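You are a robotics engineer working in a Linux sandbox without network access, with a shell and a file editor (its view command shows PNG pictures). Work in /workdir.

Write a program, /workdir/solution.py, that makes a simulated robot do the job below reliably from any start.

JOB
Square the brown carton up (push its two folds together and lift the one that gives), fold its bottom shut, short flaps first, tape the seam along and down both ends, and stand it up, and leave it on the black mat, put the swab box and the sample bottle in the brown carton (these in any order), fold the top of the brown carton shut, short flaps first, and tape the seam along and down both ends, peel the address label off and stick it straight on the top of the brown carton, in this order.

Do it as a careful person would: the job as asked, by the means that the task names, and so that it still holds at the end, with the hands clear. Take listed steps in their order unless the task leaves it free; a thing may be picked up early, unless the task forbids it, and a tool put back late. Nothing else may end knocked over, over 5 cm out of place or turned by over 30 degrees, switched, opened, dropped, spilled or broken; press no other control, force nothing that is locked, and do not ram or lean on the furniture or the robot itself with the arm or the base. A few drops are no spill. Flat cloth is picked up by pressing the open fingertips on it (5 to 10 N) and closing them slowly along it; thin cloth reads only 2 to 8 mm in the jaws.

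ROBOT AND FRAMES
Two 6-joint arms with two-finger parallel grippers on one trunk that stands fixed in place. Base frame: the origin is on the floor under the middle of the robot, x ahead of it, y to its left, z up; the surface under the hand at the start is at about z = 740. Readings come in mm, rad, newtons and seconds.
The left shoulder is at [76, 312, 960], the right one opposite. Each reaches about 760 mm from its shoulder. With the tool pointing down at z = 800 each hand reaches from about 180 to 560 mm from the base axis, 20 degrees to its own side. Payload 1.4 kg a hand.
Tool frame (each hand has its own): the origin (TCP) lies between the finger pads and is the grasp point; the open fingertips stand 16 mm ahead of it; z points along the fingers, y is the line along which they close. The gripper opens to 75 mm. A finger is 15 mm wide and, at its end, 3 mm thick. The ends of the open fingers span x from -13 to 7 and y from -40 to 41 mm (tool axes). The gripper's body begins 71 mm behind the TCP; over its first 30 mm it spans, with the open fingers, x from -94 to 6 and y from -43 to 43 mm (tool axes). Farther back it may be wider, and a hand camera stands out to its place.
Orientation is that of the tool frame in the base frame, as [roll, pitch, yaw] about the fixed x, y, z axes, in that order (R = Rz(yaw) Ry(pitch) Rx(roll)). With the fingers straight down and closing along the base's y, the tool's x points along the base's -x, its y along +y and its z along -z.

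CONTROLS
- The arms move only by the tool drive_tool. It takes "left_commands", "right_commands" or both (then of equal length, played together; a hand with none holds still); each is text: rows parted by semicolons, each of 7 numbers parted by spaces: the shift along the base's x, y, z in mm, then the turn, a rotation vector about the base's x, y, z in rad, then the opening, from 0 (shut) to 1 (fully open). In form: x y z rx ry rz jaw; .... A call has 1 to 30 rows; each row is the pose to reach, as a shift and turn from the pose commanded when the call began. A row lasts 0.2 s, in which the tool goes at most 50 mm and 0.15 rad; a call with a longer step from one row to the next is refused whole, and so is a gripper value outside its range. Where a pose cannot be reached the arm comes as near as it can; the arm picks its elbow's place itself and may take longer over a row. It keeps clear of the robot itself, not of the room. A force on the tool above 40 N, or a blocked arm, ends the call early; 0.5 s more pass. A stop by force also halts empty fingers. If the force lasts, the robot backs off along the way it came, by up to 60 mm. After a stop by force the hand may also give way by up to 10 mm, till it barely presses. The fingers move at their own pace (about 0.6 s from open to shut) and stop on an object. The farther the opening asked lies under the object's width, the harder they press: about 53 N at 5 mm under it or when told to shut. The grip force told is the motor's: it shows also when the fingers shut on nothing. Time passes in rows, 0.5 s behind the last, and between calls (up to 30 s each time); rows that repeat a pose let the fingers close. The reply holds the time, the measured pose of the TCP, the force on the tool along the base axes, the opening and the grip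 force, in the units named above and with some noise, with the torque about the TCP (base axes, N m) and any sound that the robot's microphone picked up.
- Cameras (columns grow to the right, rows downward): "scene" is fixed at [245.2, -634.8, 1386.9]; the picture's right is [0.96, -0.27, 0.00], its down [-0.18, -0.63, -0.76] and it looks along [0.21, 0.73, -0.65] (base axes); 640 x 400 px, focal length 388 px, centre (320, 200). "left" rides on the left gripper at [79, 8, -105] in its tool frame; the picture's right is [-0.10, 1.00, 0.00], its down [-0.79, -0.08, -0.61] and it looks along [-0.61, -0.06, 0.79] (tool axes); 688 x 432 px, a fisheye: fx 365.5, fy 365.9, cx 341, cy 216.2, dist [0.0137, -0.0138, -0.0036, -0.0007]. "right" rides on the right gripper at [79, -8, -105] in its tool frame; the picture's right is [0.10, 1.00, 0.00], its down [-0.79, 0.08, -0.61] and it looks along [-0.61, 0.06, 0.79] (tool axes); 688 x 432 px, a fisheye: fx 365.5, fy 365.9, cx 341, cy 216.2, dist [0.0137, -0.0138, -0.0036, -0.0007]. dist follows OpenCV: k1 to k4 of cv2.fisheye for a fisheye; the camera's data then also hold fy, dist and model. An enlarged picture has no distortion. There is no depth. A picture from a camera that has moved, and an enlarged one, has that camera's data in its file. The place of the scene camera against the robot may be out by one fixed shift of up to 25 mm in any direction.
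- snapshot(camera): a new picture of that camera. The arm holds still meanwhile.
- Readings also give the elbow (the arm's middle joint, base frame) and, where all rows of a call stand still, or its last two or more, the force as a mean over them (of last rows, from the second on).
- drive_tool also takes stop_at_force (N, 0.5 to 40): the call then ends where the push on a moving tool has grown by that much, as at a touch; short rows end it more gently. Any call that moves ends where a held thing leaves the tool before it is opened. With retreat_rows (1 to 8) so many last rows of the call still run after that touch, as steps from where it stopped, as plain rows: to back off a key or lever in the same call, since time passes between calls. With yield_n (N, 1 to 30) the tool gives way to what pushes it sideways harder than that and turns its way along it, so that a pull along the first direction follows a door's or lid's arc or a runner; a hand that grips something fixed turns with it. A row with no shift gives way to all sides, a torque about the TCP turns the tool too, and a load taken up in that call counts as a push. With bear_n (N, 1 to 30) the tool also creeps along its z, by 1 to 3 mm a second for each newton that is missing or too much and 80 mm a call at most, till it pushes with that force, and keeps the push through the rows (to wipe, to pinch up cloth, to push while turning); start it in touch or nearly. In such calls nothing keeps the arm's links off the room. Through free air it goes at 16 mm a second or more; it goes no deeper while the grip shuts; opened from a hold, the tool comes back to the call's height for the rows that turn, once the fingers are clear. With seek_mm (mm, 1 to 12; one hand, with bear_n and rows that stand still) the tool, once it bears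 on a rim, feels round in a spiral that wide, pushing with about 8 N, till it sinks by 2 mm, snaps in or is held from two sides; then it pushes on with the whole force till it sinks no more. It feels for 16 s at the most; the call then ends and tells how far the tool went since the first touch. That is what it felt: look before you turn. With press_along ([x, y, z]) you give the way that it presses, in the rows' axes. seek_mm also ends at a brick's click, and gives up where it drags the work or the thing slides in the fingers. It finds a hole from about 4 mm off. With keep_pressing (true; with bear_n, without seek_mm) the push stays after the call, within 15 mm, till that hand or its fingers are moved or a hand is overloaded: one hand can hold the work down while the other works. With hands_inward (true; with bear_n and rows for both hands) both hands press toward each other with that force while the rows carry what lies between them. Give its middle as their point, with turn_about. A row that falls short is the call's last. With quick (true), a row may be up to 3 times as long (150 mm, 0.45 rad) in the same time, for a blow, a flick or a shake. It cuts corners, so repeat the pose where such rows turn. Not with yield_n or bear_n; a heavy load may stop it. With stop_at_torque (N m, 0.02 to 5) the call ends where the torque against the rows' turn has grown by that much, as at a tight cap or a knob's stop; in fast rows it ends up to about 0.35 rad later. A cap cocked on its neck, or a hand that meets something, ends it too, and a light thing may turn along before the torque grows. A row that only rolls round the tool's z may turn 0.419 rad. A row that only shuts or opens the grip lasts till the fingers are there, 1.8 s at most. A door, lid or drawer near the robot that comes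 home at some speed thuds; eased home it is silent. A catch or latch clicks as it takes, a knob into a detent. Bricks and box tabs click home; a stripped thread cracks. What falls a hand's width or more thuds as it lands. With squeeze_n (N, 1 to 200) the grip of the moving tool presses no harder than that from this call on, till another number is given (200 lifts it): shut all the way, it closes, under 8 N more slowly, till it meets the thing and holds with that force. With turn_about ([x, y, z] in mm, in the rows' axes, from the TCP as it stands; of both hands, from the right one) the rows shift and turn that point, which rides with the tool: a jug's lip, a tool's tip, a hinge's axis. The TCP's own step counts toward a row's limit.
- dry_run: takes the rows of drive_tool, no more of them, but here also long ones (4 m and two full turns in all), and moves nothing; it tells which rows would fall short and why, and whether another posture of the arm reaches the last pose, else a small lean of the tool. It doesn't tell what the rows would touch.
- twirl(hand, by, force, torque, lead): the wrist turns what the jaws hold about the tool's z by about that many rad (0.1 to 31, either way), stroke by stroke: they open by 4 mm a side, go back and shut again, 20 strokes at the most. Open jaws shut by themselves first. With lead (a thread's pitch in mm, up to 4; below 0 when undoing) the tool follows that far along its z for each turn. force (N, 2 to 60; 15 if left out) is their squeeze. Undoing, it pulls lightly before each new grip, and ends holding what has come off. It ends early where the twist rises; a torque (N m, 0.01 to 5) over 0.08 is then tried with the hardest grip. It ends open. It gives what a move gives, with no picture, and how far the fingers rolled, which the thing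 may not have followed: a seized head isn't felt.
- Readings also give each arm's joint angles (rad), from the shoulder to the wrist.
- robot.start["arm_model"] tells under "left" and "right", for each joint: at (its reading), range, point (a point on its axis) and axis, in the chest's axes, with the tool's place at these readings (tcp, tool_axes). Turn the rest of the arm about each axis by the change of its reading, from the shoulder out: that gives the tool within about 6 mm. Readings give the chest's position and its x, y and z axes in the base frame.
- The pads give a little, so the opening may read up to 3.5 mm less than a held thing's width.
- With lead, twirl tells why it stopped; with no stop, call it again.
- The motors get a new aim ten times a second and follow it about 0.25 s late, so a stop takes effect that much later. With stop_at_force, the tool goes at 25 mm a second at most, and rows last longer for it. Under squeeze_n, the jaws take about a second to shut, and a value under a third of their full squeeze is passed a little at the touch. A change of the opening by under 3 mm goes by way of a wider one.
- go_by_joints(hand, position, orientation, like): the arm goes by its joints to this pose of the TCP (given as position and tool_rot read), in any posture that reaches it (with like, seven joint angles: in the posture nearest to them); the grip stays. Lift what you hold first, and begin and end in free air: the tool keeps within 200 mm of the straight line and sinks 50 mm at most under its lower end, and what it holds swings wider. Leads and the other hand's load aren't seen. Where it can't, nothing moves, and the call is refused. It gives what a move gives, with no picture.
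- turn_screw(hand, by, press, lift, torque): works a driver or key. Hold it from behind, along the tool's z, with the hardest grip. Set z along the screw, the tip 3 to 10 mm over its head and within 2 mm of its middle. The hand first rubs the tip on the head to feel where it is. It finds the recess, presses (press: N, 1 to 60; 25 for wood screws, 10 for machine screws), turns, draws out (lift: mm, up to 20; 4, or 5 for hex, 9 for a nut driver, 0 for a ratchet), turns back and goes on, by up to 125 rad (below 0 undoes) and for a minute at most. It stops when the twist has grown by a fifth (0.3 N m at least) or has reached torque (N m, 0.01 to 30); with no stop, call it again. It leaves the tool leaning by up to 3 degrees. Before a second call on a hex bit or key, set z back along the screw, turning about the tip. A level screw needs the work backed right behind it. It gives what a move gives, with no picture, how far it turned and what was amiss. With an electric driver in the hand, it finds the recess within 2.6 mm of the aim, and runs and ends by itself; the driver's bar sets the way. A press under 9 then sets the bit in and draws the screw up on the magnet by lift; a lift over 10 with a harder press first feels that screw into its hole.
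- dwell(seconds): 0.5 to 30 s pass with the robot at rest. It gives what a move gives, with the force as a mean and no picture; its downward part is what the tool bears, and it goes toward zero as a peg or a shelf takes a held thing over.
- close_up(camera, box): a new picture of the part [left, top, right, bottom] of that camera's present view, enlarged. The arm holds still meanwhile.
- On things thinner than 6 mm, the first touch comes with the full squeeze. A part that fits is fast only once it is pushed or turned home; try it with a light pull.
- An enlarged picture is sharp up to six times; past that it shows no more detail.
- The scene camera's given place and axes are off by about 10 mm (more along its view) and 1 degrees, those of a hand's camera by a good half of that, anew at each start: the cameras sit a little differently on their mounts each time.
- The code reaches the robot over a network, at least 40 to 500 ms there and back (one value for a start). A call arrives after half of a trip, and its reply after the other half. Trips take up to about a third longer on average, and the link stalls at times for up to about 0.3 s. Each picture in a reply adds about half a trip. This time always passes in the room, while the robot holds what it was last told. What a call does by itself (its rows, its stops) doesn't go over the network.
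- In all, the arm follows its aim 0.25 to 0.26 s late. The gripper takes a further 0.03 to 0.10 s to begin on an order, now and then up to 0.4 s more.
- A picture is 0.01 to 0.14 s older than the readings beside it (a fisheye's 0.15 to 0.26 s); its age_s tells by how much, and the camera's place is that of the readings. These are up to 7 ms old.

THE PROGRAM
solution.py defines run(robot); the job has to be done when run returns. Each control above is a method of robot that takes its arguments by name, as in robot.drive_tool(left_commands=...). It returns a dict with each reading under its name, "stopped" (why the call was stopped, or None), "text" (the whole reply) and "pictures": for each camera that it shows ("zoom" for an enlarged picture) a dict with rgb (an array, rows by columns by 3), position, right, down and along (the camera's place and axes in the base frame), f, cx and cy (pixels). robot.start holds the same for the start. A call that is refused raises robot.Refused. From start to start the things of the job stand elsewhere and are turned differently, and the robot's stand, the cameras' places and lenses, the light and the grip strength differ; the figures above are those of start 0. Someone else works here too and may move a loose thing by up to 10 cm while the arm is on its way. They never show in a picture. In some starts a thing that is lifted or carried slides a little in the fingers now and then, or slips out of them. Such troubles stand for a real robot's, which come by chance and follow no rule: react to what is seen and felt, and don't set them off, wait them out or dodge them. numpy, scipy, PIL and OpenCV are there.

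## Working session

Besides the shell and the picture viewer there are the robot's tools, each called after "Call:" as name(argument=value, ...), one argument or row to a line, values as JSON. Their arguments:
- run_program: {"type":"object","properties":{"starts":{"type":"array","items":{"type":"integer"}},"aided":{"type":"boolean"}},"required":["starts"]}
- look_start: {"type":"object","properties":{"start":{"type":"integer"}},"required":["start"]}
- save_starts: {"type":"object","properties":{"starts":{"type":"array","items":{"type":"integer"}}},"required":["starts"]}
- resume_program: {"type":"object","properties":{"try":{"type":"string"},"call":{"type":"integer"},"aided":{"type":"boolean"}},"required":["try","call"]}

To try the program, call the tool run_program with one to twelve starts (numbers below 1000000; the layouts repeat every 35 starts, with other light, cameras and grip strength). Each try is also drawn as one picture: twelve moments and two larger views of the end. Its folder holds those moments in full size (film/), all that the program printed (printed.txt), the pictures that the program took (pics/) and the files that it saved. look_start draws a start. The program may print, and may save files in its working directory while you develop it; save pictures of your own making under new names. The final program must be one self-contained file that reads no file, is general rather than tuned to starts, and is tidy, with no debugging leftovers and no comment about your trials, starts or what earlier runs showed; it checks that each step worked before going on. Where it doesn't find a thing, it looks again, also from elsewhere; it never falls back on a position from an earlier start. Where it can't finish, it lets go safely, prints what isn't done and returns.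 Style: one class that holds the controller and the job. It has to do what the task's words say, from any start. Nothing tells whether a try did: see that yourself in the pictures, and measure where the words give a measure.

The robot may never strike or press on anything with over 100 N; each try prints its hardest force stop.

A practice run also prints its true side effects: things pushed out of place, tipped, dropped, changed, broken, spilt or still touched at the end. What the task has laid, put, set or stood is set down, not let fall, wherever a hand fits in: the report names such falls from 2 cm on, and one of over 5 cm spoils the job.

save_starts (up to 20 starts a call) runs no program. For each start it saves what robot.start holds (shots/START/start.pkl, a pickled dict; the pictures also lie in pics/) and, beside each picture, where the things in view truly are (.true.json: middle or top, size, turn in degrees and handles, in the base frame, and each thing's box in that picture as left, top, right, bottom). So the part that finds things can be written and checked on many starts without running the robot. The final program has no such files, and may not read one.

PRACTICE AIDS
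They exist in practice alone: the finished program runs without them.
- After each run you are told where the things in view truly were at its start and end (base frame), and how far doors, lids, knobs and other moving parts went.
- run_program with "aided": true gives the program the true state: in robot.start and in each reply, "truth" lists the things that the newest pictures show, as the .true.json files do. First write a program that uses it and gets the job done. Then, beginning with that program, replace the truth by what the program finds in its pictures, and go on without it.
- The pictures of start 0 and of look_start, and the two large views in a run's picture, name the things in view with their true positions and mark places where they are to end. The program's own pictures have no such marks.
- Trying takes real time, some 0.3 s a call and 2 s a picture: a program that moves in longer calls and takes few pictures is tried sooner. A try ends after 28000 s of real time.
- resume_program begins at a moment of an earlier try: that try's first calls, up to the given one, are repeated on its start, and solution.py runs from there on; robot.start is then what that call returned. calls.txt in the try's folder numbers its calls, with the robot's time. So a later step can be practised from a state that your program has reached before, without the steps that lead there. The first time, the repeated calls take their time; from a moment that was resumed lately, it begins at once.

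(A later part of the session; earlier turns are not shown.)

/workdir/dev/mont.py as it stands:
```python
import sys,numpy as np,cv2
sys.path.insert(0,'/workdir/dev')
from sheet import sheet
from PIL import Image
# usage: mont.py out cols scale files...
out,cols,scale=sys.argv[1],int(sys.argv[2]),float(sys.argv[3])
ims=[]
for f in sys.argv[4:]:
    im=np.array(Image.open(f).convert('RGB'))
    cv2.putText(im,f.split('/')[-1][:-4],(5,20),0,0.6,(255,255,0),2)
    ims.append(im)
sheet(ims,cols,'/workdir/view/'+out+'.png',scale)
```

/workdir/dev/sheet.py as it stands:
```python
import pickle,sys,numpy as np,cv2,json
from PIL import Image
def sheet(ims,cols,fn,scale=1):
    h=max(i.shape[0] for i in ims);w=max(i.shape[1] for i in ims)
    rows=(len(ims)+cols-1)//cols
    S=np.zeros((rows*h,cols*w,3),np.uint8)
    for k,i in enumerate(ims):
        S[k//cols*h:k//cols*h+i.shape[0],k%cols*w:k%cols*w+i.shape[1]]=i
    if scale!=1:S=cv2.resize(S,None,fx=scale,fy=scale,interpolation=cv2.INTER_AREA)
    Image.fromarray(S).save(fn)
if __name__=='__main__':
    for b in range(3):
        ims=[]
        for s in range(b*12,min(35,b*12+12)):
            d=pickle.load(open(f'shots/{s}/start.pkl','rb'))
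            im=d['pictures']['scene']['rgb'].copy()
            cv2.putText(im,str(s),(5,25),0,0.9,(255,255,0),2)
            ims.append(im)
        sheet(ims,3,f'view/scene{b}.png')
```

```bash
cd /workdir; cat src/c_core.py
```

```text
class Packer:
    """The controller of both arms, and the job."""

    def __init__(self, robot):
        self.robot = robot
        self.rng = np.random.default_rng(0)
        self.arms = {hand: SimpleNamespace(side=side, fix=NO_FIX, jaw=1.0, weight=0.0, balance=ZERO, sag=0.0,
                                           held=None, cargo=np.zeros((0, 4)), colours=[], visited=[], apexes=None)
                     for hand, side in SIDES.items()}
        self.places = {}  # where each thing was last seen
        self.homes = {}  # where it was first picked up
        self.solids = {}  # what the arms keep clear of
        self.sightings = []  # edges of known outlines in pictures, for the calibration
        self.sighted_flat = None  # where the flat carton lay in them
        self.views = []  # the latest pictures of the carton
        self.sites = {}  # where the carton is taped, by the height of its seam
        self.stage = None  # where the gun lies between its uses
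        self.seat = by_the_neck()  # how it sits in the fingers for taping
        self.taped = None  # the height of the seam that has got its tape last
        self.read(robot.start)
        for hand, arm in self.arms.items():
            self.rest(hand)
            picture = robot.start["pictures"][hand]
            p, R = arm.sent
            axes = Rotation.from_matrix(np.c_[picture["right"], picture["down"], picture["along"]]).as_matrix()
            arm.mount = (picture["position"] - p) @ R, R.T @ axes
            lens = [[picture["f"], 0, picture["cx"]], [0, picture["fy"], picture["cy"]], [0, 0, 1]]
            pinhole = [[FOCAL, 0, MIDDLE[0]], [0, FOCAL, MIDDLE[1]], [0, 0, 1]]
            arm.lens = cv2.fisheye.initUndistortRectifyMap(
                np.array(lens), np.array(picture["dist"], float), np.eye(3), np.array(pinhole), (WIDTH, HEIGHT),
                cv2.CV_32FC1)

    # ------------------------------------------------------------------------- moving

    def call(self, control, **arguments):
        reply = getattr(self.robot, control)(**arguments)
        if "left_tool_rot" in reply:
            self.read(reply)
        return reply

    def read(self, reply):
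        self.reply = {key: value for key, value in reply.items() if key != "pictures"}
        for hand, arm in self.arms.items():
            R = Rotation.from_euler("xyz", reply[hand + "_tool_rot"]).as_matrix()
            arm.q = inverse(arm.side, NO_FIX, np.array(reply[hand + "_position"]), R)[0]
            arm.width = reply[hand + "_width"]

    def rest(self, hand):
        """Takes the arm's measured pose as the commanded one."""
        arm = self.arms[hand]
        pose = forward(arm.side, NO_FIX, arm.q)
        arm.sent, arm.ordered, arm.goal, arm.force, arm.bias = (pose.p, pose.R), arm.q, arm.q, ZERO, np.zeros(6)

    def pose(self, hand, q=None):
        arm = self.arms[hand]
        return forward(arm.side, arm.fix, arm.q if q is None else q)

    def where(self, hand, point=TIP):
        pose = self.pose(hand)
        return pose.p + pose.R @ point

    def joints(self, hand, target):
        arm = self.arms[hand]
        return inverse(arm.side, arm.fix, target.p - target.R @ target.point, target.R)

    def order(self, hand, q, force=ZERO, point=TIP):
        """What the soft joints must be told so as to stand at q, bear their load and press with that force."""
        arm, pose = self.arms[hand], self.pose(hand, q)
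        torque = 0
        for push, spot in ((force, point), (arm.weight * Z, arm.balance)):
            lever = (pose.p + pose.R @ spot)[..., None, :] - pose.origins
            torque = torque + (np.cross(pose.axes, lever) * push[..., None, :]).sum(-1)
        return np.clip(q + torque / STIFFNESS + arm.bias, LOWEST + 0.7, HIGHEST - 0.7)

    def drive(self, orders, jaws, hold=0, **options):
        """Plays lists of joint orders and openings, with rows between where a step would be too long."""
        marks = {hand: np.c_[np.vstack([self.arms[hand].ordered, q]), np.r_[self.arms[hand].jaw, jaws[hand]]]
                 for hand, q in orders.items()}
        counts = 1
        for hand, mark in marks.items():
            pose = forward(SIDES[hand], NO_FIX, np.linspace(mark[:-1, :6], mark[1:, :6], 9))
            turns = norm(spin_of((pose.R[1:] @ back(pose.R[:-1])).reshape(-1, 3, 3))).reshape(8, -1)
            steps = np.maximum(norm(np.diff(pose.p, axis=0)) / 44, turns / 7.8).max(0) * 8
            counts = np.maximum(counts, np.ceil(steps).astype(int))
        times = np.concatenate([k + np.arange(1, n + 1) / n for k, n in enumerate(counts)] + [[len(counts)] * hold])
        heard = ""
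        while len(times):
            rows = {hand: vec(*(np.interp(times[:30], np.arange(len(mark)), column) for column in mark.T))
                    for hand, mark in marks.items()}
            poses = {hand: forward(SIDES[hand], NO_FIX, row[:, :6]) for hand, row in rows.items()}
            turns = {hand: np.radians(spin_of(pose.R @ self.arms[hand].sent[1].T)) for hand, pose in poses.items()}
            count = min(np.argmax(np.r_[norm(turn) > 2.4, True]) for turn in turns.values())
            for hand, pose in poses.items():
                arm = self.arms[hand]
                table = np.c_[pose.p - arm.sent[0], turns[hand], rows[hand][:, 6]][:count]
                options[hand + "_commands"] = ";".join(" ".join("%.5f" % x for x in row) for row in table)
            reply = self.call("drive_tool", **options)
            for hand, pose in poses.items():
                arm = self.arms[hand]
                arm.sent = pose.p[count - 1], pose.R[count - 1]
                arm.ordered, arm.jaw = rows[hand][count - 1, :6], rows[hand][count - 1, 6]
            if reply["stopped"] or "out of reach" in reply["text"]:
                for hand in marks:
                    self.rest(hand)
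                raise RuntimeError("a move was cut short: %s" % (reply["stopped"] or "out of reach"))
            heard += "".join(line for line in reply["text"].splitlines() if line.startswith("heard"))
            times = times[count:]
        return heard

    def move(self, speed=30, hold=0, **ways):
        """Moves the hands in straight lines through their aims, at so many mm a row."""
        ways = {hand: way if isinstance(way, list) else [way] for hand, way in ways.items()}
        orders, jaws = {hand: [] for hand in ways}, {hand: [self.arms[hand].jaw] for hand in ways}
        state = {hand: (self.arms[hand].goal, self.arms[hand].force) for hand in ways}
        for leg in range(max(map(len, ways.values()))):
            spans, count = {}, 1
            for hand, way in ways.items():
                target, pose = way[min(leg, len(way) - 1)], self.pose(hand, state[hand][0])
                shift, turn = target.p - pose.p - pose.R @ target.point, spin_of(target.R @ pose.R.T)
                spans[hand] = target, shift, turn
                count = max(count, norm(shift) / speed, norm(turn) / 6, norm(target.force - state[hand][1]) / 6)
            to_go = np.linspace(1, 0, int(np.ceil(count)) + 1)[1:, None]
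            for hand, (target, shift, turn) in spans.items():
                q, slack = self.joints(hand, aim(target.p - to_go * shift, spin(-to_go * turn) @ target.R,
                                                 point=target.point))
                if slack.min() < -1:
                    raise RuntimeError("the %s hand cannot reach %s" % (hand, target.p.round()))
                force = target.force + to_go * (state[hand][1] - target.force)
                orders[hand] += list(self.order(hand, q, force, target.point))
                jaw = jaws[hand][-1] if target.jaw is None else target.jaw
                jaws[hand] += list(jaw + to_go[:, 0] * (jaws[hand][-1] - jaw))
                state[hand] = q[-1], target.force
        for hand in ways:
            self.arms[hand].goal, self.arms[hand].force = state[hand]
        return self.drive(orders, {hand: jaw[1:] for hand, jaw in jaws.items()}, hold)

    def lag(self, hand, point=TIP):
        """From where the point of the tool is to where it should be."""
        goal = self.pose(hand, self.arms[hand].goal)
        return goal.p + goal.R @ point - self.where(hand, point)

    def trim(self, hand, point=TIP, touching=None, gain=0.8):
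        """Makes the next orders allow for the lag, except along the direction of a touch."""
        arm = self.arms[hand]
        if touching is None:
            arm.bias = arm.bias + gain * (arm.goal - arm.q)
        else:
            lag, goal = self.lag(hand, point), self.pose(hand, arm.goal)
            lag = lag - touching * (lag @ touching)
            arm.bias = arm.bias + gain * (inverse(arm.side, arm.fix, goal.p + lag, goal.R)[0] - arm.goal)

    def reach(self, speed=20, within=1.5, **targets):
        """Moves through free air and corrects until the hands are there."""
        for _ in range(4):
            self.move(speed, 1, **targets)
            if all(norm(self.lag(hand, target.point)) < within for hand, target in targets.items()):
                return
            for hand in targets:
                self.trim(hand)

    def grip(self, hand, jaw, squeeze=200):
        """Only opens or shuts the fingers; gives the opening in mm."""
        def drive():
            self.drive({hand: [self.arms[hand].ordered]}, {hand: [jaw]}, 5 if jaw == 0 else 2, squeeze_n=squeeze)

        if not self.attempt(drive):
            drive()
        return self.arms[hand].width

    # ------------------------------------------------------------------------- planning

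    def balls(self, hand, q=None, jaw=None, bare=False):
        """The balls that fill an arm and, unless bare, what it carries."""
        arm = self.arms[hand]
        own = hand_balls(arm.jaw if jaw is None else jaw)
        return arm_balls(self.pose(hand, q), own if bare else np.vstack([arm.cargo, own]))

    def obstacles(self, ignore=()):
        return [box for name, boxes in self.solids.items() if name not in ignore for box in boxes]

    def room(self, hand, q, jaw=None, ignore=()):
        """The gap between the arm in these postures and the table, the things, itself and the other arm."""
        arm, (centres, radii) = self.arms[hand], self.balls(hand, q, jaw, "fingers" in ignore)
        gap = box_gap(centres[..., :-2, :], radii[:-2], [PLATFORM, *self.obstacles(ignore)])
        bulky = radii > (9 if "fingers" in ignore else 0)
        gap = np.minimum(gap, (centres[..., 2] - radii)[..., bulky].min(-1) - MAT_TOP)
        gap = np.minimum(gap, norm(centres[..., UPPER_ARM_BALLS, :] - centres[..., CAMERA_BALL, None, :]).min(-1) - 58)
        if "fingers" not in ignore:
            gap = np.minimum(gap, box_gap(centres[..., MOTOR_BALLS, :], 55, self.obstacles(ignore)))
            if arm.sag:
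                sagged = centres[..., :len(arm.cargo), :] - arm.sag * norm(arm.cargo[:, :3])[:, None] * Z
                gap = np.minimum(gap, box_gap(sagged, arm.cargo[:, 3], self.obstacles(ignore)))
        if "arm" not in ignore:
            side, other = SIDES[hand], OTHER[hand]
            gap = np.minimum(gap, ball_gap(centres, radii, *self.balls(other)) - 12)
            gap = np.minimum(gap, ball_gap(*link_balls(side, q), *link_balls(-side, self.arms[other].q)) - 32)
        return gap

    def route(self, hand, goal, jaw, hints, wide, leash):
        """Postures that lead to the goal, so wide of everything, by a lazy search of a random road map.

        The hand strays from the box between its start and its goal by no more than the leash.
        """
        arm = self.arms[hand]
        ends = np.array([arm.goal, goal])
        pose = self.pose(hand, ends)

        def room(q):
            stray = np.abs(self.pose(hand, q).p - pose.p.mean(0)) - np.ptp(pose.p, axis=0) / 2
            return np.minimum(self.room(hand, q, jaw), wide + leash - stray.max(-1))

        clear = [inverse(arm.side, arm.fix, pose.p + way * far, pose.R)
                 for way in (Z, -pose.R[..., 2], unit(Z - pose.R[..., 2])) for far in (30, 70, 120, 180)]
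        between = np.linspace(*ends, 110) + self.rng.normal(size=(110, 6)) * (25, 0, 0, 0, 20, 15)
        between[:, 1:4] = self.rng.uniform((-50, 35, -25), (45, 125, 84), (110, 3))
        near = np.linspace(*ends, 70) + self.rng.normal(size=(70, 6)) * 13 - (0, 10, 5, 0, 0, 0)
        nodes = np.vstack([q[slack > 3] for q, slack in clear] + [between, near, *hints])
        nodes = nodes.clip(LOWEST + (4, 4, 36, 4, 12, 4), HIGHEST - (4, 4, 4, 4, 12, 4))
        nodes = np.vstack([ends, nodes[room(nodes) > wide / 2]])
        start_gaps = room(ends)
        cost = cdist(nodes * SWEEP, nodes * SWEEP) + 60
        checked = set()
        for _ in range(500):
            distance, before = dijkstra(cost, indices=1, return_predecessors=True)
            if distance[0] > 1e5:
                break
            path = [0]
            while path[-1] != 1:
                path.append(before[path[-1]])
            for i, j in zip(path, path[1:]):
                if (i, j) not in checked:
                    q = np.linspace(nodes[i], nodes[j], int(cost[i, j] / 22))
                    needed = np.minimum(wide, (start_gaps - 2 + wide / 150 * cdist(q * SWEEP, ends * SWEEP)).min(1))
                    if (room(q) < needed).any():
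                        cost[i, j] = cost[j, i] = np.inf
                        break
                    checked.add((i, j))
            else:
                return nodes[path[1:]]
        return None

    def paced(self, hand, start, end, jaw):
        """Rows from one posture to another: short near both ends, near obstacles, and where the arm is stretched.

        A held thing is carried briskly, since its weight turns it in the fingers as time goes by.
        """
        length, shares = norm((end - start) * SWEEP), np.linspace(0, 1, 41)
        q = np.linspace(start, end, 41)
        paces = np.min([self.room(hand, q, jaw), 2 * q[:, 2] - 55, 22 + length * (0.5 - np.abs(shares - 0.5)) / 2], 0)
        paces = np.minimum(paces[1:], paces[:-1]).clip(170 if self.arms[hand].held else 18, 170)
        rows = np.r_[0, np.cumsum(length / 40 / paces)]
        shares = np.interp(np.linspace(0, rows[-1], 2 + int(rows[-1]))[1:], rows, shares)
        return start + shares[:, None] * (end - start)

    def travel(self, hand, goal, jaw=None, hints=(), hold=0):
        """Takes one arm round all obstacles to a posture or an aim."""
        arm = self.arms[hand]
        if isinstance(goal, SimpleNamespace):
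            jaw, (goal, slack) = goal.jaw, self.joints(hand, goal)
            if slack < -1:
                raise RuntimeError("the %s hand cannot reach its next pose" % hand)
        jaw = arm.jaw if jaw is None else jaw
        if arm.held and jaw > 0:
            raise RuntimeError("the %s hand is not free" % hand)
        opening = arm.width / 75 if arm.held else jaw
        leashed = [(38, 110), (30, 150), (22, 150)] if arm.held else []
        for wide, leash in leashed + [(wide, np.inf) for wide in (22, 22, 14, 8, 3)]:
            path = self.route(hand, goal, opening, hints, wide, leash)
            if path is not None:
                break
        else:
            raise RuntimeError("the %s hand finds no free way" % hand)
        marks = np.vstack([arm.goal, path])
        shutting = [arm.goal] * 3 * bool(jaw < arm.jaw - 0.3)
        path = np.vstack(shutting + [self.paced(hand, start, end, opening) for start, end in zip(marks, path)])
        arm.goal, arm.force, arm.bias = goal, ZERO, np.zeros(6)
        self.drive({hand: self.order(hand, path)}, {hand: [jaw] * len(path)}, hold)
        return marks

    def park(self, hand):
        """Draws the arm back to its own side, above the robot's platform."""
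        posture = vec(10 * SIDES[hand], -22, 118, 74, 0, 0)
        if (self.arms[hand].goal != posture).any():
            self.travel(hand, posture)

    def bring(self, **targets):
        """Takes both hands to their aims, one after the other."""
        for hand, other in (("left", "right"), ("right", "left")):
            if self.room(hand, self.joints(hand, targets[hand])[0], ignore=[*self.solids, "fingers"]) > 15:
                self.travel(hand, targets[hand])
                self.travel(other, targets[other])
                return
        self.park("right")
        self.travel("left", targets["left"])
        self.travel("right", targets["right"])

    def leeway(self, ways, ignore=(), other_arm=False, work=()):
        """For each variant of the hands' aims: the least of the room round the arms and thrice the joints' slack.

        The work is solids that only the fingers may come near.
        """
        worst = np.inf
        for hand, way in ways.items():
            for target in way:
                q, slack = self.joints(hand, target)
                room = self.room(hand, q, target.jaw, ["fingers", *ignore] + ["arm"] * (not other_arm))
                worst = np.minimum(worst, np.minimum(3 * slack - 10 * (slack < 0), room))
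                if work:
                    centres, radii = self.balls(hand, q, target.jaw)
                    worst = np.minimum(worst, box_gap(centres[..., radii > 8, :], radii[radii > 8], work))
        return worst

    def apart(self, aims):
        """The gap between the two arms at these aims."""
        left, right = (self.joints(hand, aims[hand])[0] for hand in SIDES)
        return np.minimum(paired_gap(*self.balls("left", left, 0), *self.balls("right", right, 0)),
                          paired_gap(*link_balls(1, left), *link_balls(-1, right)) - 20)

    def choose(self, leeway, liked, low, high, enough=25, thorough=False):
        """Of a plan's settings within bounds, those with enough leeway that lie nearest to the liked ones."""
        liked, low, high = (np.array(values, float) for values in (liked, low, high))

        def score(settings):
            inside = settings.clip(low, high)
            cost = (((settings - liked) / (high - low + 1e-6)) ** 2).sum(1)
            return np.minimum(leeway(*inside.T), enough) - 12 * cost

        effort = (1800, 10) if thorough else (500, 7)
        best = climb(score, (low + high) / 2, (high - low) / 2, self.rng, *effort)[0].clip(low, high)
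        return best, float(leeway(*best[:, None])[0])

    # ------------------------------------------------------------------------- seeing

    def eye(self, hand, q, fix=None):
        """The pose of a hand's camera."""
        arm = self.arms[hand]
        fix = arm.fix if fix is None else fix
        pose, (p, R) = forward(arm.side, fix, q), nudged(arm.mount, fix[12:])
        return pose.p + pose.R @ p, pose.R @ R

    def develop(self, hand, picture):
        """Redraws a picture without distortion, in colours taken against the table's, with the arms masked."""
        arm = self.arms[hand]
        rgb = cv2.remap(np.asarray(picture["rgb"], np.float32), *arm.lens, cv2.INTER_LINEAR, borderValue=(-999,) * 3)
        outside = rgb[..., 0] < 0
        rgb = np.maximum(rgb, 0)
        tone = np.log(cv2.GaussianBlur(rgb, (0, 0), 0.9) + 2)
        tones = np.stack([tone[..., 0] - tone[..., 1], tone[..., 1] - tone[..., 2], tone.mean(2)])
        own = np.zeros((HEIGHT, WIDTH), np.uint8)
        parts = [[(x, side * (arm.width / 2 + out), z)
                  for z, ends, thick in sections for x in ends for out in (0, thick)]
                 for side in (1, -1)
                 for sections in (((17, (-6, 8), 3), (-10, (-25, 8), 7)), ((-10, (-25, 8), 7), (-58, (-60, 4), 27)))]
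        for part in parts + [grid((-94, 6), (-50, 50), (-61, -63))]:
            pixels = project(nudged(arm.mount, arm.fix[12:]), np.array(part, float))
            cv2.fillConvexPoly(own, cv2.convexHull(pixels.astype(np.int32)), 1)
        grey = np.median(tones[:, (own > 0) & ~outside][:, ::7], 1)
        few = tones[:, ~outside][:, ::23]
        pale = (np.abs(few[0] + few[1] - grey[0] - grey[1] - 0.08) < 0.13) & (few[2] > np.percentile(few[2], 72))
        if pale.mean() > 0.03:
            arm.colours.append(np.median(few[:, pale], 1))
        tones -= np.median(arm.colours or [grey + (0.02, 0.08, 1.2)], 0)[:, None, None]
        hidden = cv2.dilate(own | outside, np.ones((9, 9) if arm.apexes is not None else (27, 27), np.uint8))
        eye = self.eye(hand, arm.q)
        centres, radii = self.balls(OTHER[hand], bare=True)
        for pixel, centre, radius in zip(project(eye, centres), (centres - eye[0]) @ eye[1], radii):
            if centre[2] > 0.35 * norm(centre):
                size = FOCAL * (radius + 10) * norm(centre) / centre[2] ** 2
                cv2.circle(hidden, (int(pixel[0]), int(pixel[1])), int(size), 1, -1)
        return SimpleNamespace(hand=hand, q=arm.q, eye=eye, rgb=rgb.round().astype(np.uint8),
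                               tones=tones.astype(np.float16), hidden=hidden > 0, sums={})

    def register(self, view, names, reaches=(10, 5, 3), spread=(4, 1)):
        """Fits a picture's camera pose to the edges of the mat or the flat carton, and notes them."""
        change, spread = np.zeros(6), np.repeat(spread, 3)
        for reach in reaches:
            parts = []
            for name in names:
                points, normals, kind, noise = RIMS[name]
                place = self.places[name]
                found, planes = find_edges(view, nudged(view.eye, change), at(place, points),
                                           normals @ rz(place[2]).T, kind, reach)
                count = found.sum()
                parts.append((points[found], at(place, points[found]), planes[found], np.full(count, noise),
                              np.full(count, name == "flat")))
            points, spots, planes, noise, on_flat = (np.concatenate(column) for column in zip(*parts))
            if len(points) < 20:
                return False
            for _ in range(4):
                miss, slope = slopes(lambda x: misfit(nudged(view.eye, x), spots, planes) / noise, change)
                weighted = slope.T / (1 + (miss / (0.22 * reach)) ** 2)
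                change = change - np.linalg.solve(weighted @ slope + np.diag(spread ** -2.0),
                                                  weighted @ miss + change / spread ** 2)
        good = np.flatnonzero(np.abs(miss) < 0.9)
        if len(good) < max(20, 0.6 * len(miss)):
            return False
        view.eye = nudged(view.eye, change)
        keep = self.rng.permutation(good)[:48]
        play = slope[keep] * PLAY
        whiten = np.linalg.inv(np.linalg.cholesky(np.eye(len(keep)) + play @ play.T)) / noise[keep]
        self.sightings.append(SimpleNamespace(hand=view.hand, q=view.q, points=points[keep], planes=planes[keep],
                                              on_flat=on_flat[keep], whiten=whiten))
        return True

    def calibrate(self, flat_place):
        """Fits both arms' fixes and the mat's place to all sightings; gives the place of the sighted flat carton."""
        hands = list(self.arms)
        groups = [[s for s in self.sightings if s.hand == hand] for hand in hands]
        sizes = [len(s.points) for group in groups for s in group]

        def misses(x):
            parts, tips = [], []
            for hand, group, fix in zip(hands, groups, x[:36].reshape(2, 18)):
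                if group:
                    eyes = zip(*self.eye(hand, np.array([s.q for s in group]), fix))
                    on_mat, on_flat = (rz(x[k + 2]).T for k in (36, 39))
                    for s, (p, R) in zip(group, eyes):
                        spots = np.where(s.on_flat[:, None], s.points @ on_flat + (x[39], x[40], 0),
                                         s.points @ on_mat + (x[36], x[37], 0))
                        parts.append(s.whiten @ (FOCAL * (unit((spots - p) @ R) * s.planes).sum(1)))
                arm = self.arms[hand]
                if arm.apexes is not None:
                    tips.append((project(nudged(arm.mount, fix[12:]), APEXES) - arm.apexes).ravel())
            return np.concatenate(parts + tips + [x[:36] / np.tile(FIX_SPREAD, 2), [x[38] / 2]])

        x = np.r_[self.arms["left"].fix, self.arms["right"].fix, self.places["mat"], flat_place]
        for _ in range(4):
            miss, slope = slopes(misses, x)
            errors = np.array([(part ** 2).sum() for part in np.split(miss, np.cumsum(sizes))[:-1]])
            weights = np.ones(len(miss))
            weights[:sum(sizes)] = np.repeat(1 / (1 + errors / max(30, 3 * np.median(errors))), sizes)
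            weighted = slope.T * weights
            step = np.linalg.solve(weighted @ slope + 1e-6 * np.eye(len(x)), weighted @ miss)
            x = x - step
            if np.abs(step).max() < 0.3:
                break
        self.arms["left"].fix, self.arms["right"].fix, self.places["mat"] = x[:18], x[18:36], x[36:39]
        return x[39:]

    def snap(self, hand):
        return self.develop(hand, self.call("snapshot", camera=hand)["pictures"][hand])

    def vantage(self, hand, target, distance, steep, inward, novelty):
        """A posture from which the camera has a free sight of the target, not far off and not used before."""
        arm, count = self.arms[hand], 4000
        facing = rz(-arm.side * self.rng.uniform(*inward, count)) @ ry(self.rng.uniform(*steep, count) - 90) @ DOWN
        eyes = target - facing[..., 2] * self.rng.uniform(*distance, (count, 1))
        R = facing @ rz(self.rng.uniform(-180, 180, count)) @ ry(22)
        q, slack = inverse(arm.side, arm.fix, eyes - R @ arm.mount[0], R)
        usable = (slack > 6) & (np.abs(q[:, 4]) < 65)
        q, eyes = q[usable], eyes[usable]
        cost = norm((q - arm.q) * SWEEP)
        if arm.visited:
            cost -= novelty * cdist(q, arm.visited).min(1).clip(0, 60)
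        others, sizes = self.balls(OTHER[hand], bare=True)
        screens = [box for box in self.obstacles() if box_gap(target[None], 25, [box]) > 0]
        for batch in np.array_split(np.argsort(cost), 1 + len(cost) // 50):
            sight = np.linspace(eyes[batch], np.broadcast_to(target, (len(batch), 3)), 12, axis=1)[:, :-1]
            free = (self.room(hand, q[batch], 1) > 30) & (ball_gap(sight, np.linspace(20, 90, 11), others, sizes) > 0)
            free &= box_gap(sight, 15, screens) > 0
            if free.any():
                arm.visited.append(q[batch[free.argmax()]])
                return arm.visited[-1]
        return None

    def peer(self, hand, target, distance=(290, 400), steep=(50, 88), inward=(-180, 180), novelty=6):
        """Goes where the target can be seen and takes a picture; inward is the heading toward the other arm's side."""
        for ease in (0, 0, 0.3, 1, 2):
            goal = self.vantage(hand, target, distance + vec(0, 80 * ease), (steep + ease * vec(-10, 12)).clip(30, 88),
                                inward + ease * vec(-40, 40), novelty)
            if goal is not None:
                self.travel(hand, goal, 1, hold=1)
                return self.snap(hand)
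            self.park(OTHER[hand])
        raise RuntimeError("the %s camera finds no free view" % hand)

    def look(self, hand, target, **options):
        """A picture of the target whose camera pose is fitted to the mat, which also refines the calibration."""
        view = self.peer(hand, target, **options)
        if self.register(view, ["mat"]):
            self.sighted_flat = self.calibrate(self.sighted_flat)
        return view

    def fit(self, views, shape, near, spread, first=1200, likely=lambda places: 1):
        """The place near another where a shape fits the pictures best, and its score."""
        best = climb(lambda places: match(views, shape, places) * likely(places), np.asarray(near, float), spread,
                     self.rng, first)
        for view in views:
            view.sums.clear()
        return best

    def note(self, name, place, corners=None):
        """Remembers where a thing is, also as an obstacle."""
        self.places[name] = place
        self.solids[name] = [solid(place, part) for part in (BULK[name] if corners is None else [corners])]

    def find_apexes(self, hand, views):
        """Finds the open fingertips in the pictures: they are what stays dark in all."""
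        arm = self.arms[hand]
        light = np.max([np.tensordot(vec(2, 2, 1), view.tones, 1) for view in views], 0)
        apexes = []
        for column, row in project(arm.mount, APEXES).astype(int):
            patch = cv2.resize(light[row - 30:row + 50, column - 40:column + 40], None, fx=4, fy=4)
            dark = np.percentile(patch[240:], 15)
            parts = cv2.connectedComponents((patch < dark + 0.55).astype(np.uint8))[1]
            rows, columns = np.nonzero(parts == np.bincount(parts[-1], minlength=2)[1:].argmax() + 1)
            if not len(rows) or rows.min() < 8 or (rows < rows.min() + 40).sum() > 2000:
                return
            apexes.append((column - 40.4 + columns[rows < rows.min() + 6].mean() / 4, row - 30.4 + rows.min() / 4))
        if (np.abs(np.diff(apexes - project(arm.mount, APEXES), axis=0)) < (20, 7)).all():
            arm.apexes = np.array(apexes)
```

```bash
cd /workdir; ls runs/111_start202/pics/*.png | tail -32 | xargs -n1 basename | tr '\n' ' '; echo; sed -n '545,580p' runs/111_start202/calls.txt | cut -c1-200; head -3 runs/111_start202/calls.txt; ls runs/111_start202; python3 dev/mont.py a 3 0.8 $(ls runs/111_start202/pics/*.png | awk -F/ '{split($4,a,"_"); if (a[1]>=565 && a[1]<=600) print}')
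```

```text
432_right.png 451_left.png 453_right.png 457_right.png 460_right.png 467_left.png 517_left.png 519_right.png 523_right.png 526_right.png 545_right.png 547_left.png 549_right.png 552_left.png 565_left.png 568_right.png 572_left.png 574_left.png 576_left.png 578_left.png 584_left.png 586_right.png 589_left.png 593_left.png 597_left.png 605_left.png 607_right.png 611_left.png 613_left.png 615_left.png 622_left.png 624_right.png 
545 1155.0 s drive_tool
546 1159.8 s drive_tool
547 1159.9 s snapshot
548 1163.2 s drive_tool
549 1163.3 s snapshot
550 1166.5 s drive_tool
551 1173.0 s drive_tool
552 1177.8 s drive_tool
553 1177.8 s snapshot
554 1181.5 s drive_tool
555 1181.6 s snapshot
556 1187.7 s drive_tool
557 1187.7 s snapshot
558 1189.1 s drive_tool
559 1189.9 s drive_tool
560 1192.1 s drive_tool
561 1192.9 s drive_tool
562 1197.0 s drive_tool
563 1197.0 s snapshot
564 1200.3 s drive_tool
565 1200.4 s snapshot
566 1203.6 s drive_tool
567 1205.0 s drive_tool
568 1205.8 s drive_tool
569 1209.9 s drive_tool
570 1210.7 s drive_tool
571 1211.5 s drive_tool
572 1212.2 s drive_tool
573 1213.0 s drive_tool
574 1213.8 s drive_tool
1 0.1 s snapshot
2 3.8 s drive_tool
3 5.2 s drive_tool
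calls.txt
film
film.png
pics
printed.txt
solution.py
```

View /workdir/view/a.png

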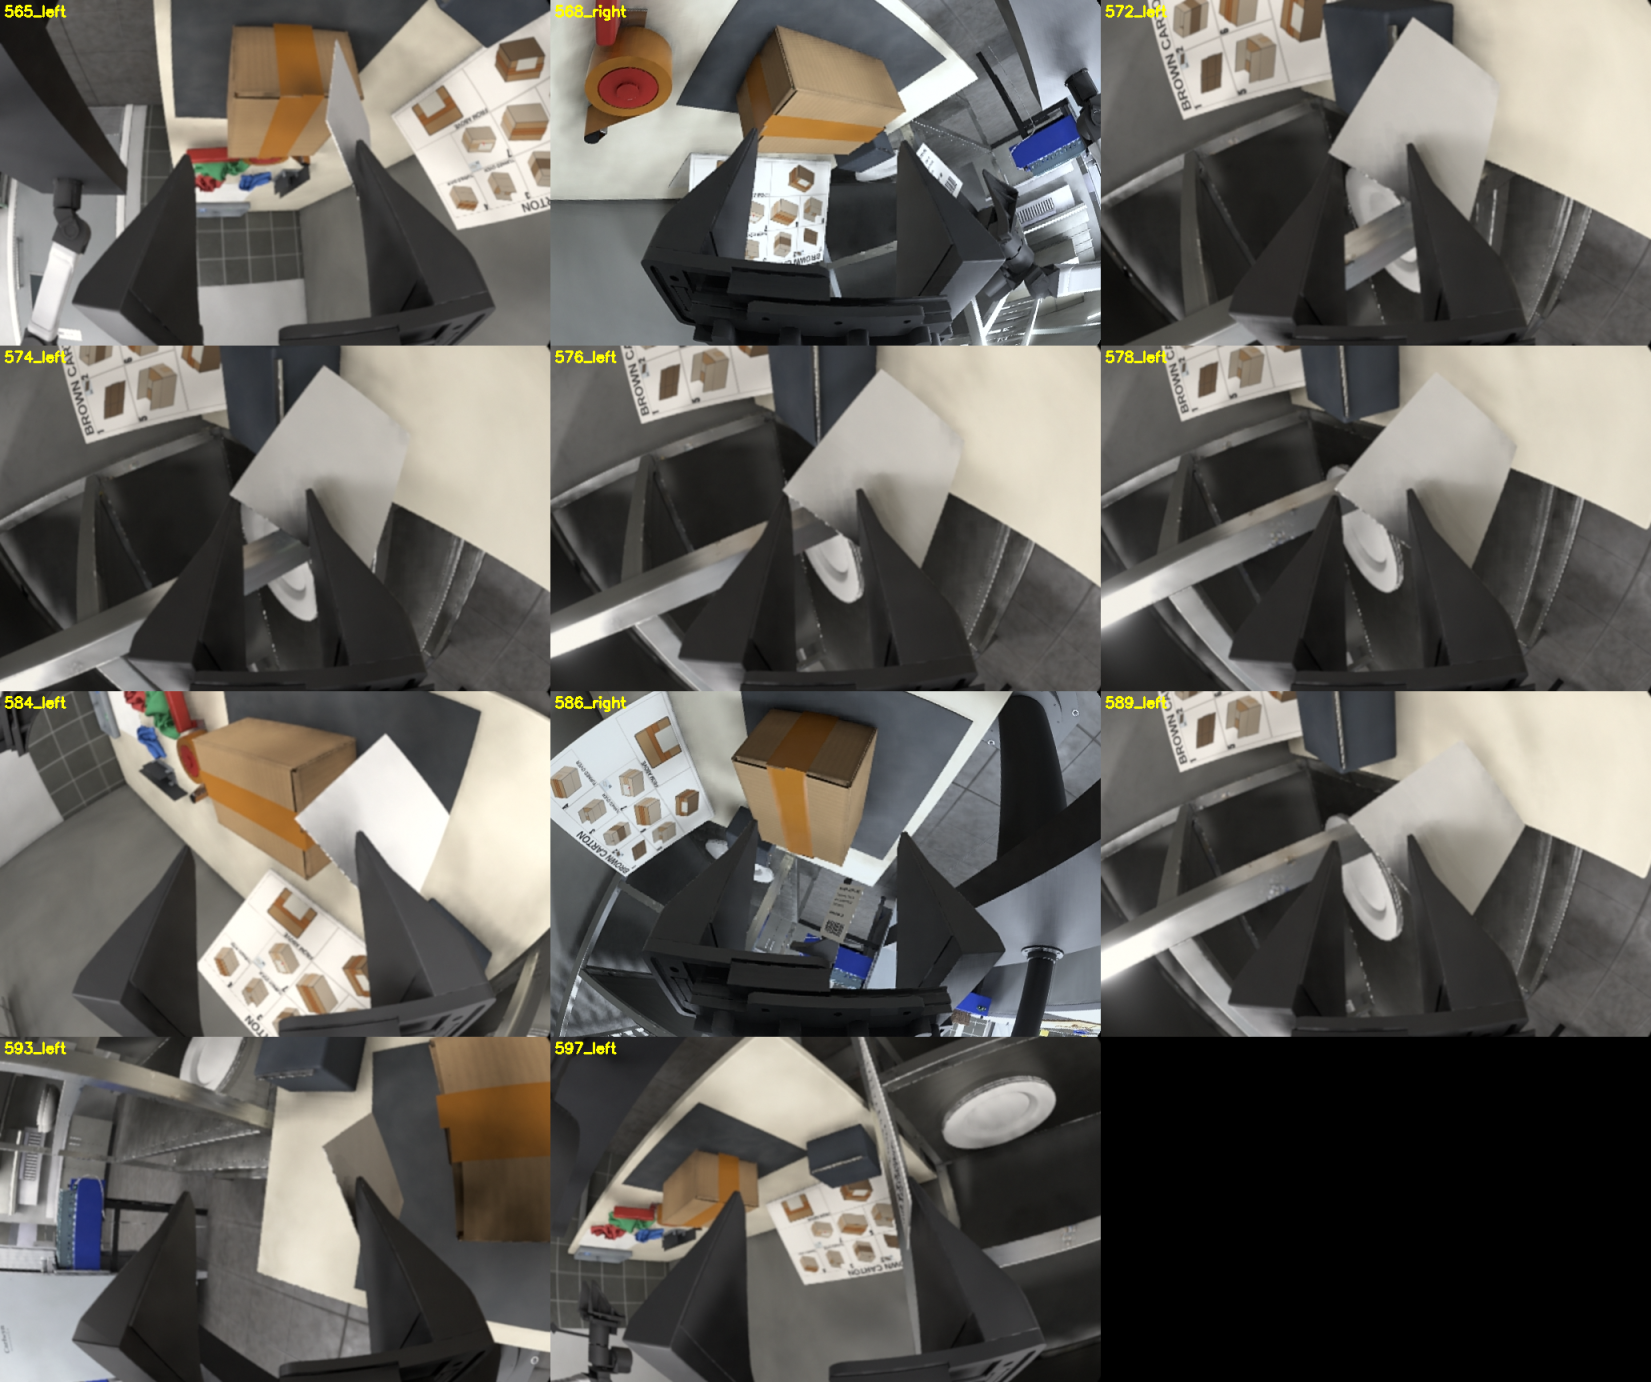

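```bash
cd /workdir; P=runs/111_start202/pics; python3 dev/mont.py a 3 0.9 $P/545_right.png $P/547_left.png $P/549_right.png $P/552_left.png $P/565_left.png $P/568_right.png; for f in 547_left 552_left 565_left; do cat $P/$f.json | tr -d ' \n' | cut -c1-400; echo; done; grep -n snapshot runs/111_start202/calls.txt | tail -24; sed -n '484,506p' runs/111_start202/calls.txt; ls runs/112_start202 | tr '\n' ' '
```

```text
{"position":[270.3,259.6,1008.8],"right":[0.5438,0.6379,-0.5453],"down":[0.6126,0.1424,0.7775],"along":[0.5736,-0.7568,-0.3133],"f":365.5,"cx":341.0,"cy":216.2,"fy":365.9,"dist":[0.0137,-0.0138,-0.0036,-0.0007],"model":"fisheye","age_s":0.202}

{"position":[336.7,159.9,946.1],"right":[-0.5519,0.1804,-0.8142],"down":[-0.3429,0.8409,0.4188],"along":[0.7602,0.5102,-0.4023],"f":365.5,"cx":341.0,"cy":216.2,"fy":365.9,"dist":[0.0137,-0.0138,-0.0036,-0.0007],"model":"fisheye","age_s":0.211}

{"position":[322.6,286.4,1009.9],"right":[0.961,0.2669,0.0729],"down":[0.0061,-0.284,0.9588],"along":[0.2766,-0.921,-0.2745],"f":365.5,"cx":341.0,"cy":216.2,"fy":365.9,"dist":[0.0137,-0.0138,-0.0036,-0.0007],"model":"fisheye","age_s":0.185}

468:468 1006.0 s snapshot
471:471 1008.5 s snapshot
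489:489 1031.5 s snapshot
491:491 1034.7 s snapshot
493:493 1037.7 s snapshot
496:496 1046.9 s snapshot
509:509 1067.3 s snapshot
511:511 1070.0 s snapshot
515:515 1079.4 s snapshot
517:517 1081.6 s snapshot
519:519 1083.8 s snapshot
521:521 1086.2 s snapshot
527:527 1096.8 s snapshot
529:529 1101.4 s snapshot
532:532 1111.7 s snapshot
536:536 1124.0 s snapshot
539:539 1134.2 s snapshot
547:547 1159.9 s snapshot
549:549 1163.3 s snapshot
553:553 1177.8 s snapshot
555:555 1181.6 s snapshot
557:557 1187.7 s snapshot
563:563 1197.0 s snapshot
565:565 1200.4 s snapshot
484 1026.2 s drive_tool
485 1027.1 s drive_tool
486 1028.1 s drive_tool
487 1029.9 s drive_tool
488 1031.5 s drive_tool
489 1031.5 s snapshot
490 1034.7 s drive_tool
491 1034.7 s snapshot
492 1037.7 s drive_tool
493 1037.7 s snapshot
494 1040.3 s drive_tool
495 1046.8 s drive_tool
496 1046.9 s snapshot
497 1048.6 s drive_tool
498 1049.8 s drive_tool
499 1050.7 s drive_tool
500 1051.7 s drive_tool
501 1053.5 s drive_tool
502 1055.0 s drive_tool
503 1056.1 s drive_tool
504 1057.1 s drive_tool
505 1057.8 s drive_tool
506 1062.7 s drive_tool
calls.txt film film.png k01_locate_box.pkl k02_locate_box.pkl k03_lying_tube.pkl k04_lying_tube.pkl k05_lying_tube.pkl k06_lying_tube.pkl k07_lying_tube.pkl k08_lying_tube.pkl k09_locate_gun.pkl k10_locate_gun.pkl k11_lying_tube.pkl k12_standing_tube.pkl k13_see.pkl k14_see.pkl k15_see.pkl k16_locate_gun.pkl k17_locate_gun.pkl k18_held_gun.pkl k19_see.pkl k20_see.pkl k21_see.pkl k22_locate_box.pkl k23_locate_box.pkl k24_inside.pkl k25_locate_bottle.pkl k26_locate_bottle.pkl k27_inside.pkl k28_see.pkl k29_see.pkl k30_see.pkl k31_see.pkl k32_see.pkl k33_see.pkl k34_locate_gun.pkl k35_locate_gun.pkl k36_held_gun.pkl k37_see.pkl k38_locate_gun.pkl k39_locate_gun.pkl k40_locate_gun.pkl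 k41_see.pkl k42_label.pkl k43_locate_label.pkl k44_held_label.pkl k45_see.pkl k46_label.pkl log.txt pics printed.txt solution.py step0.pkl step1.pkl step10.pkl step11.pkl step12.pkl step13.pkl step14.pkl step15.pkl step2.pkl step3.pkl step4.pkl step5.pkl step6.pkl step7.pkl step8.pkl step9.pkl survey.jpg v01_locate_box.jpg v02_locate_box.jpg v03_lying_tube.jpg v04_lying_tube.jpg v05_lying_tube.jpg v06_lying_tube.jpg v07_lying_tube.jpg v08_lying_tube.jpg v09_locate_gun.jpg v10_locate_gun.jpg v11_lying_tube.jpg v12_standing_tube.jpg v13_see.jpg v14_see.jpg v15_see.jpg v16_locate_gun.jpg v17_locate_gun.jpg v18_held_gun.jpg v19_see.jpg v20_see.jpg v21_see.jpg v22_locate_box.jpg v23_locate_box.jpg v24_inside.jpg v25_locate_bottle.jpg v26_locate_bottle.jpg v27_inside.jpg v28_see.jpg v29_see.jpg v30_see.jpg v31_see.jpg v32_see.jpg v33_see.jpg v34_locate_gun.jpg v35_locate_gun.jpg v36_held_gun.jpg v37_see.jpg v38_locate_gun.jpg v39_locate_gun.jpg v40_locate_gun.jpg v41_see.jpg v42_label.jpg v43_locate_label.jpg v44_held_label.jpg v45_see.jpg v46_label.jpg 
```

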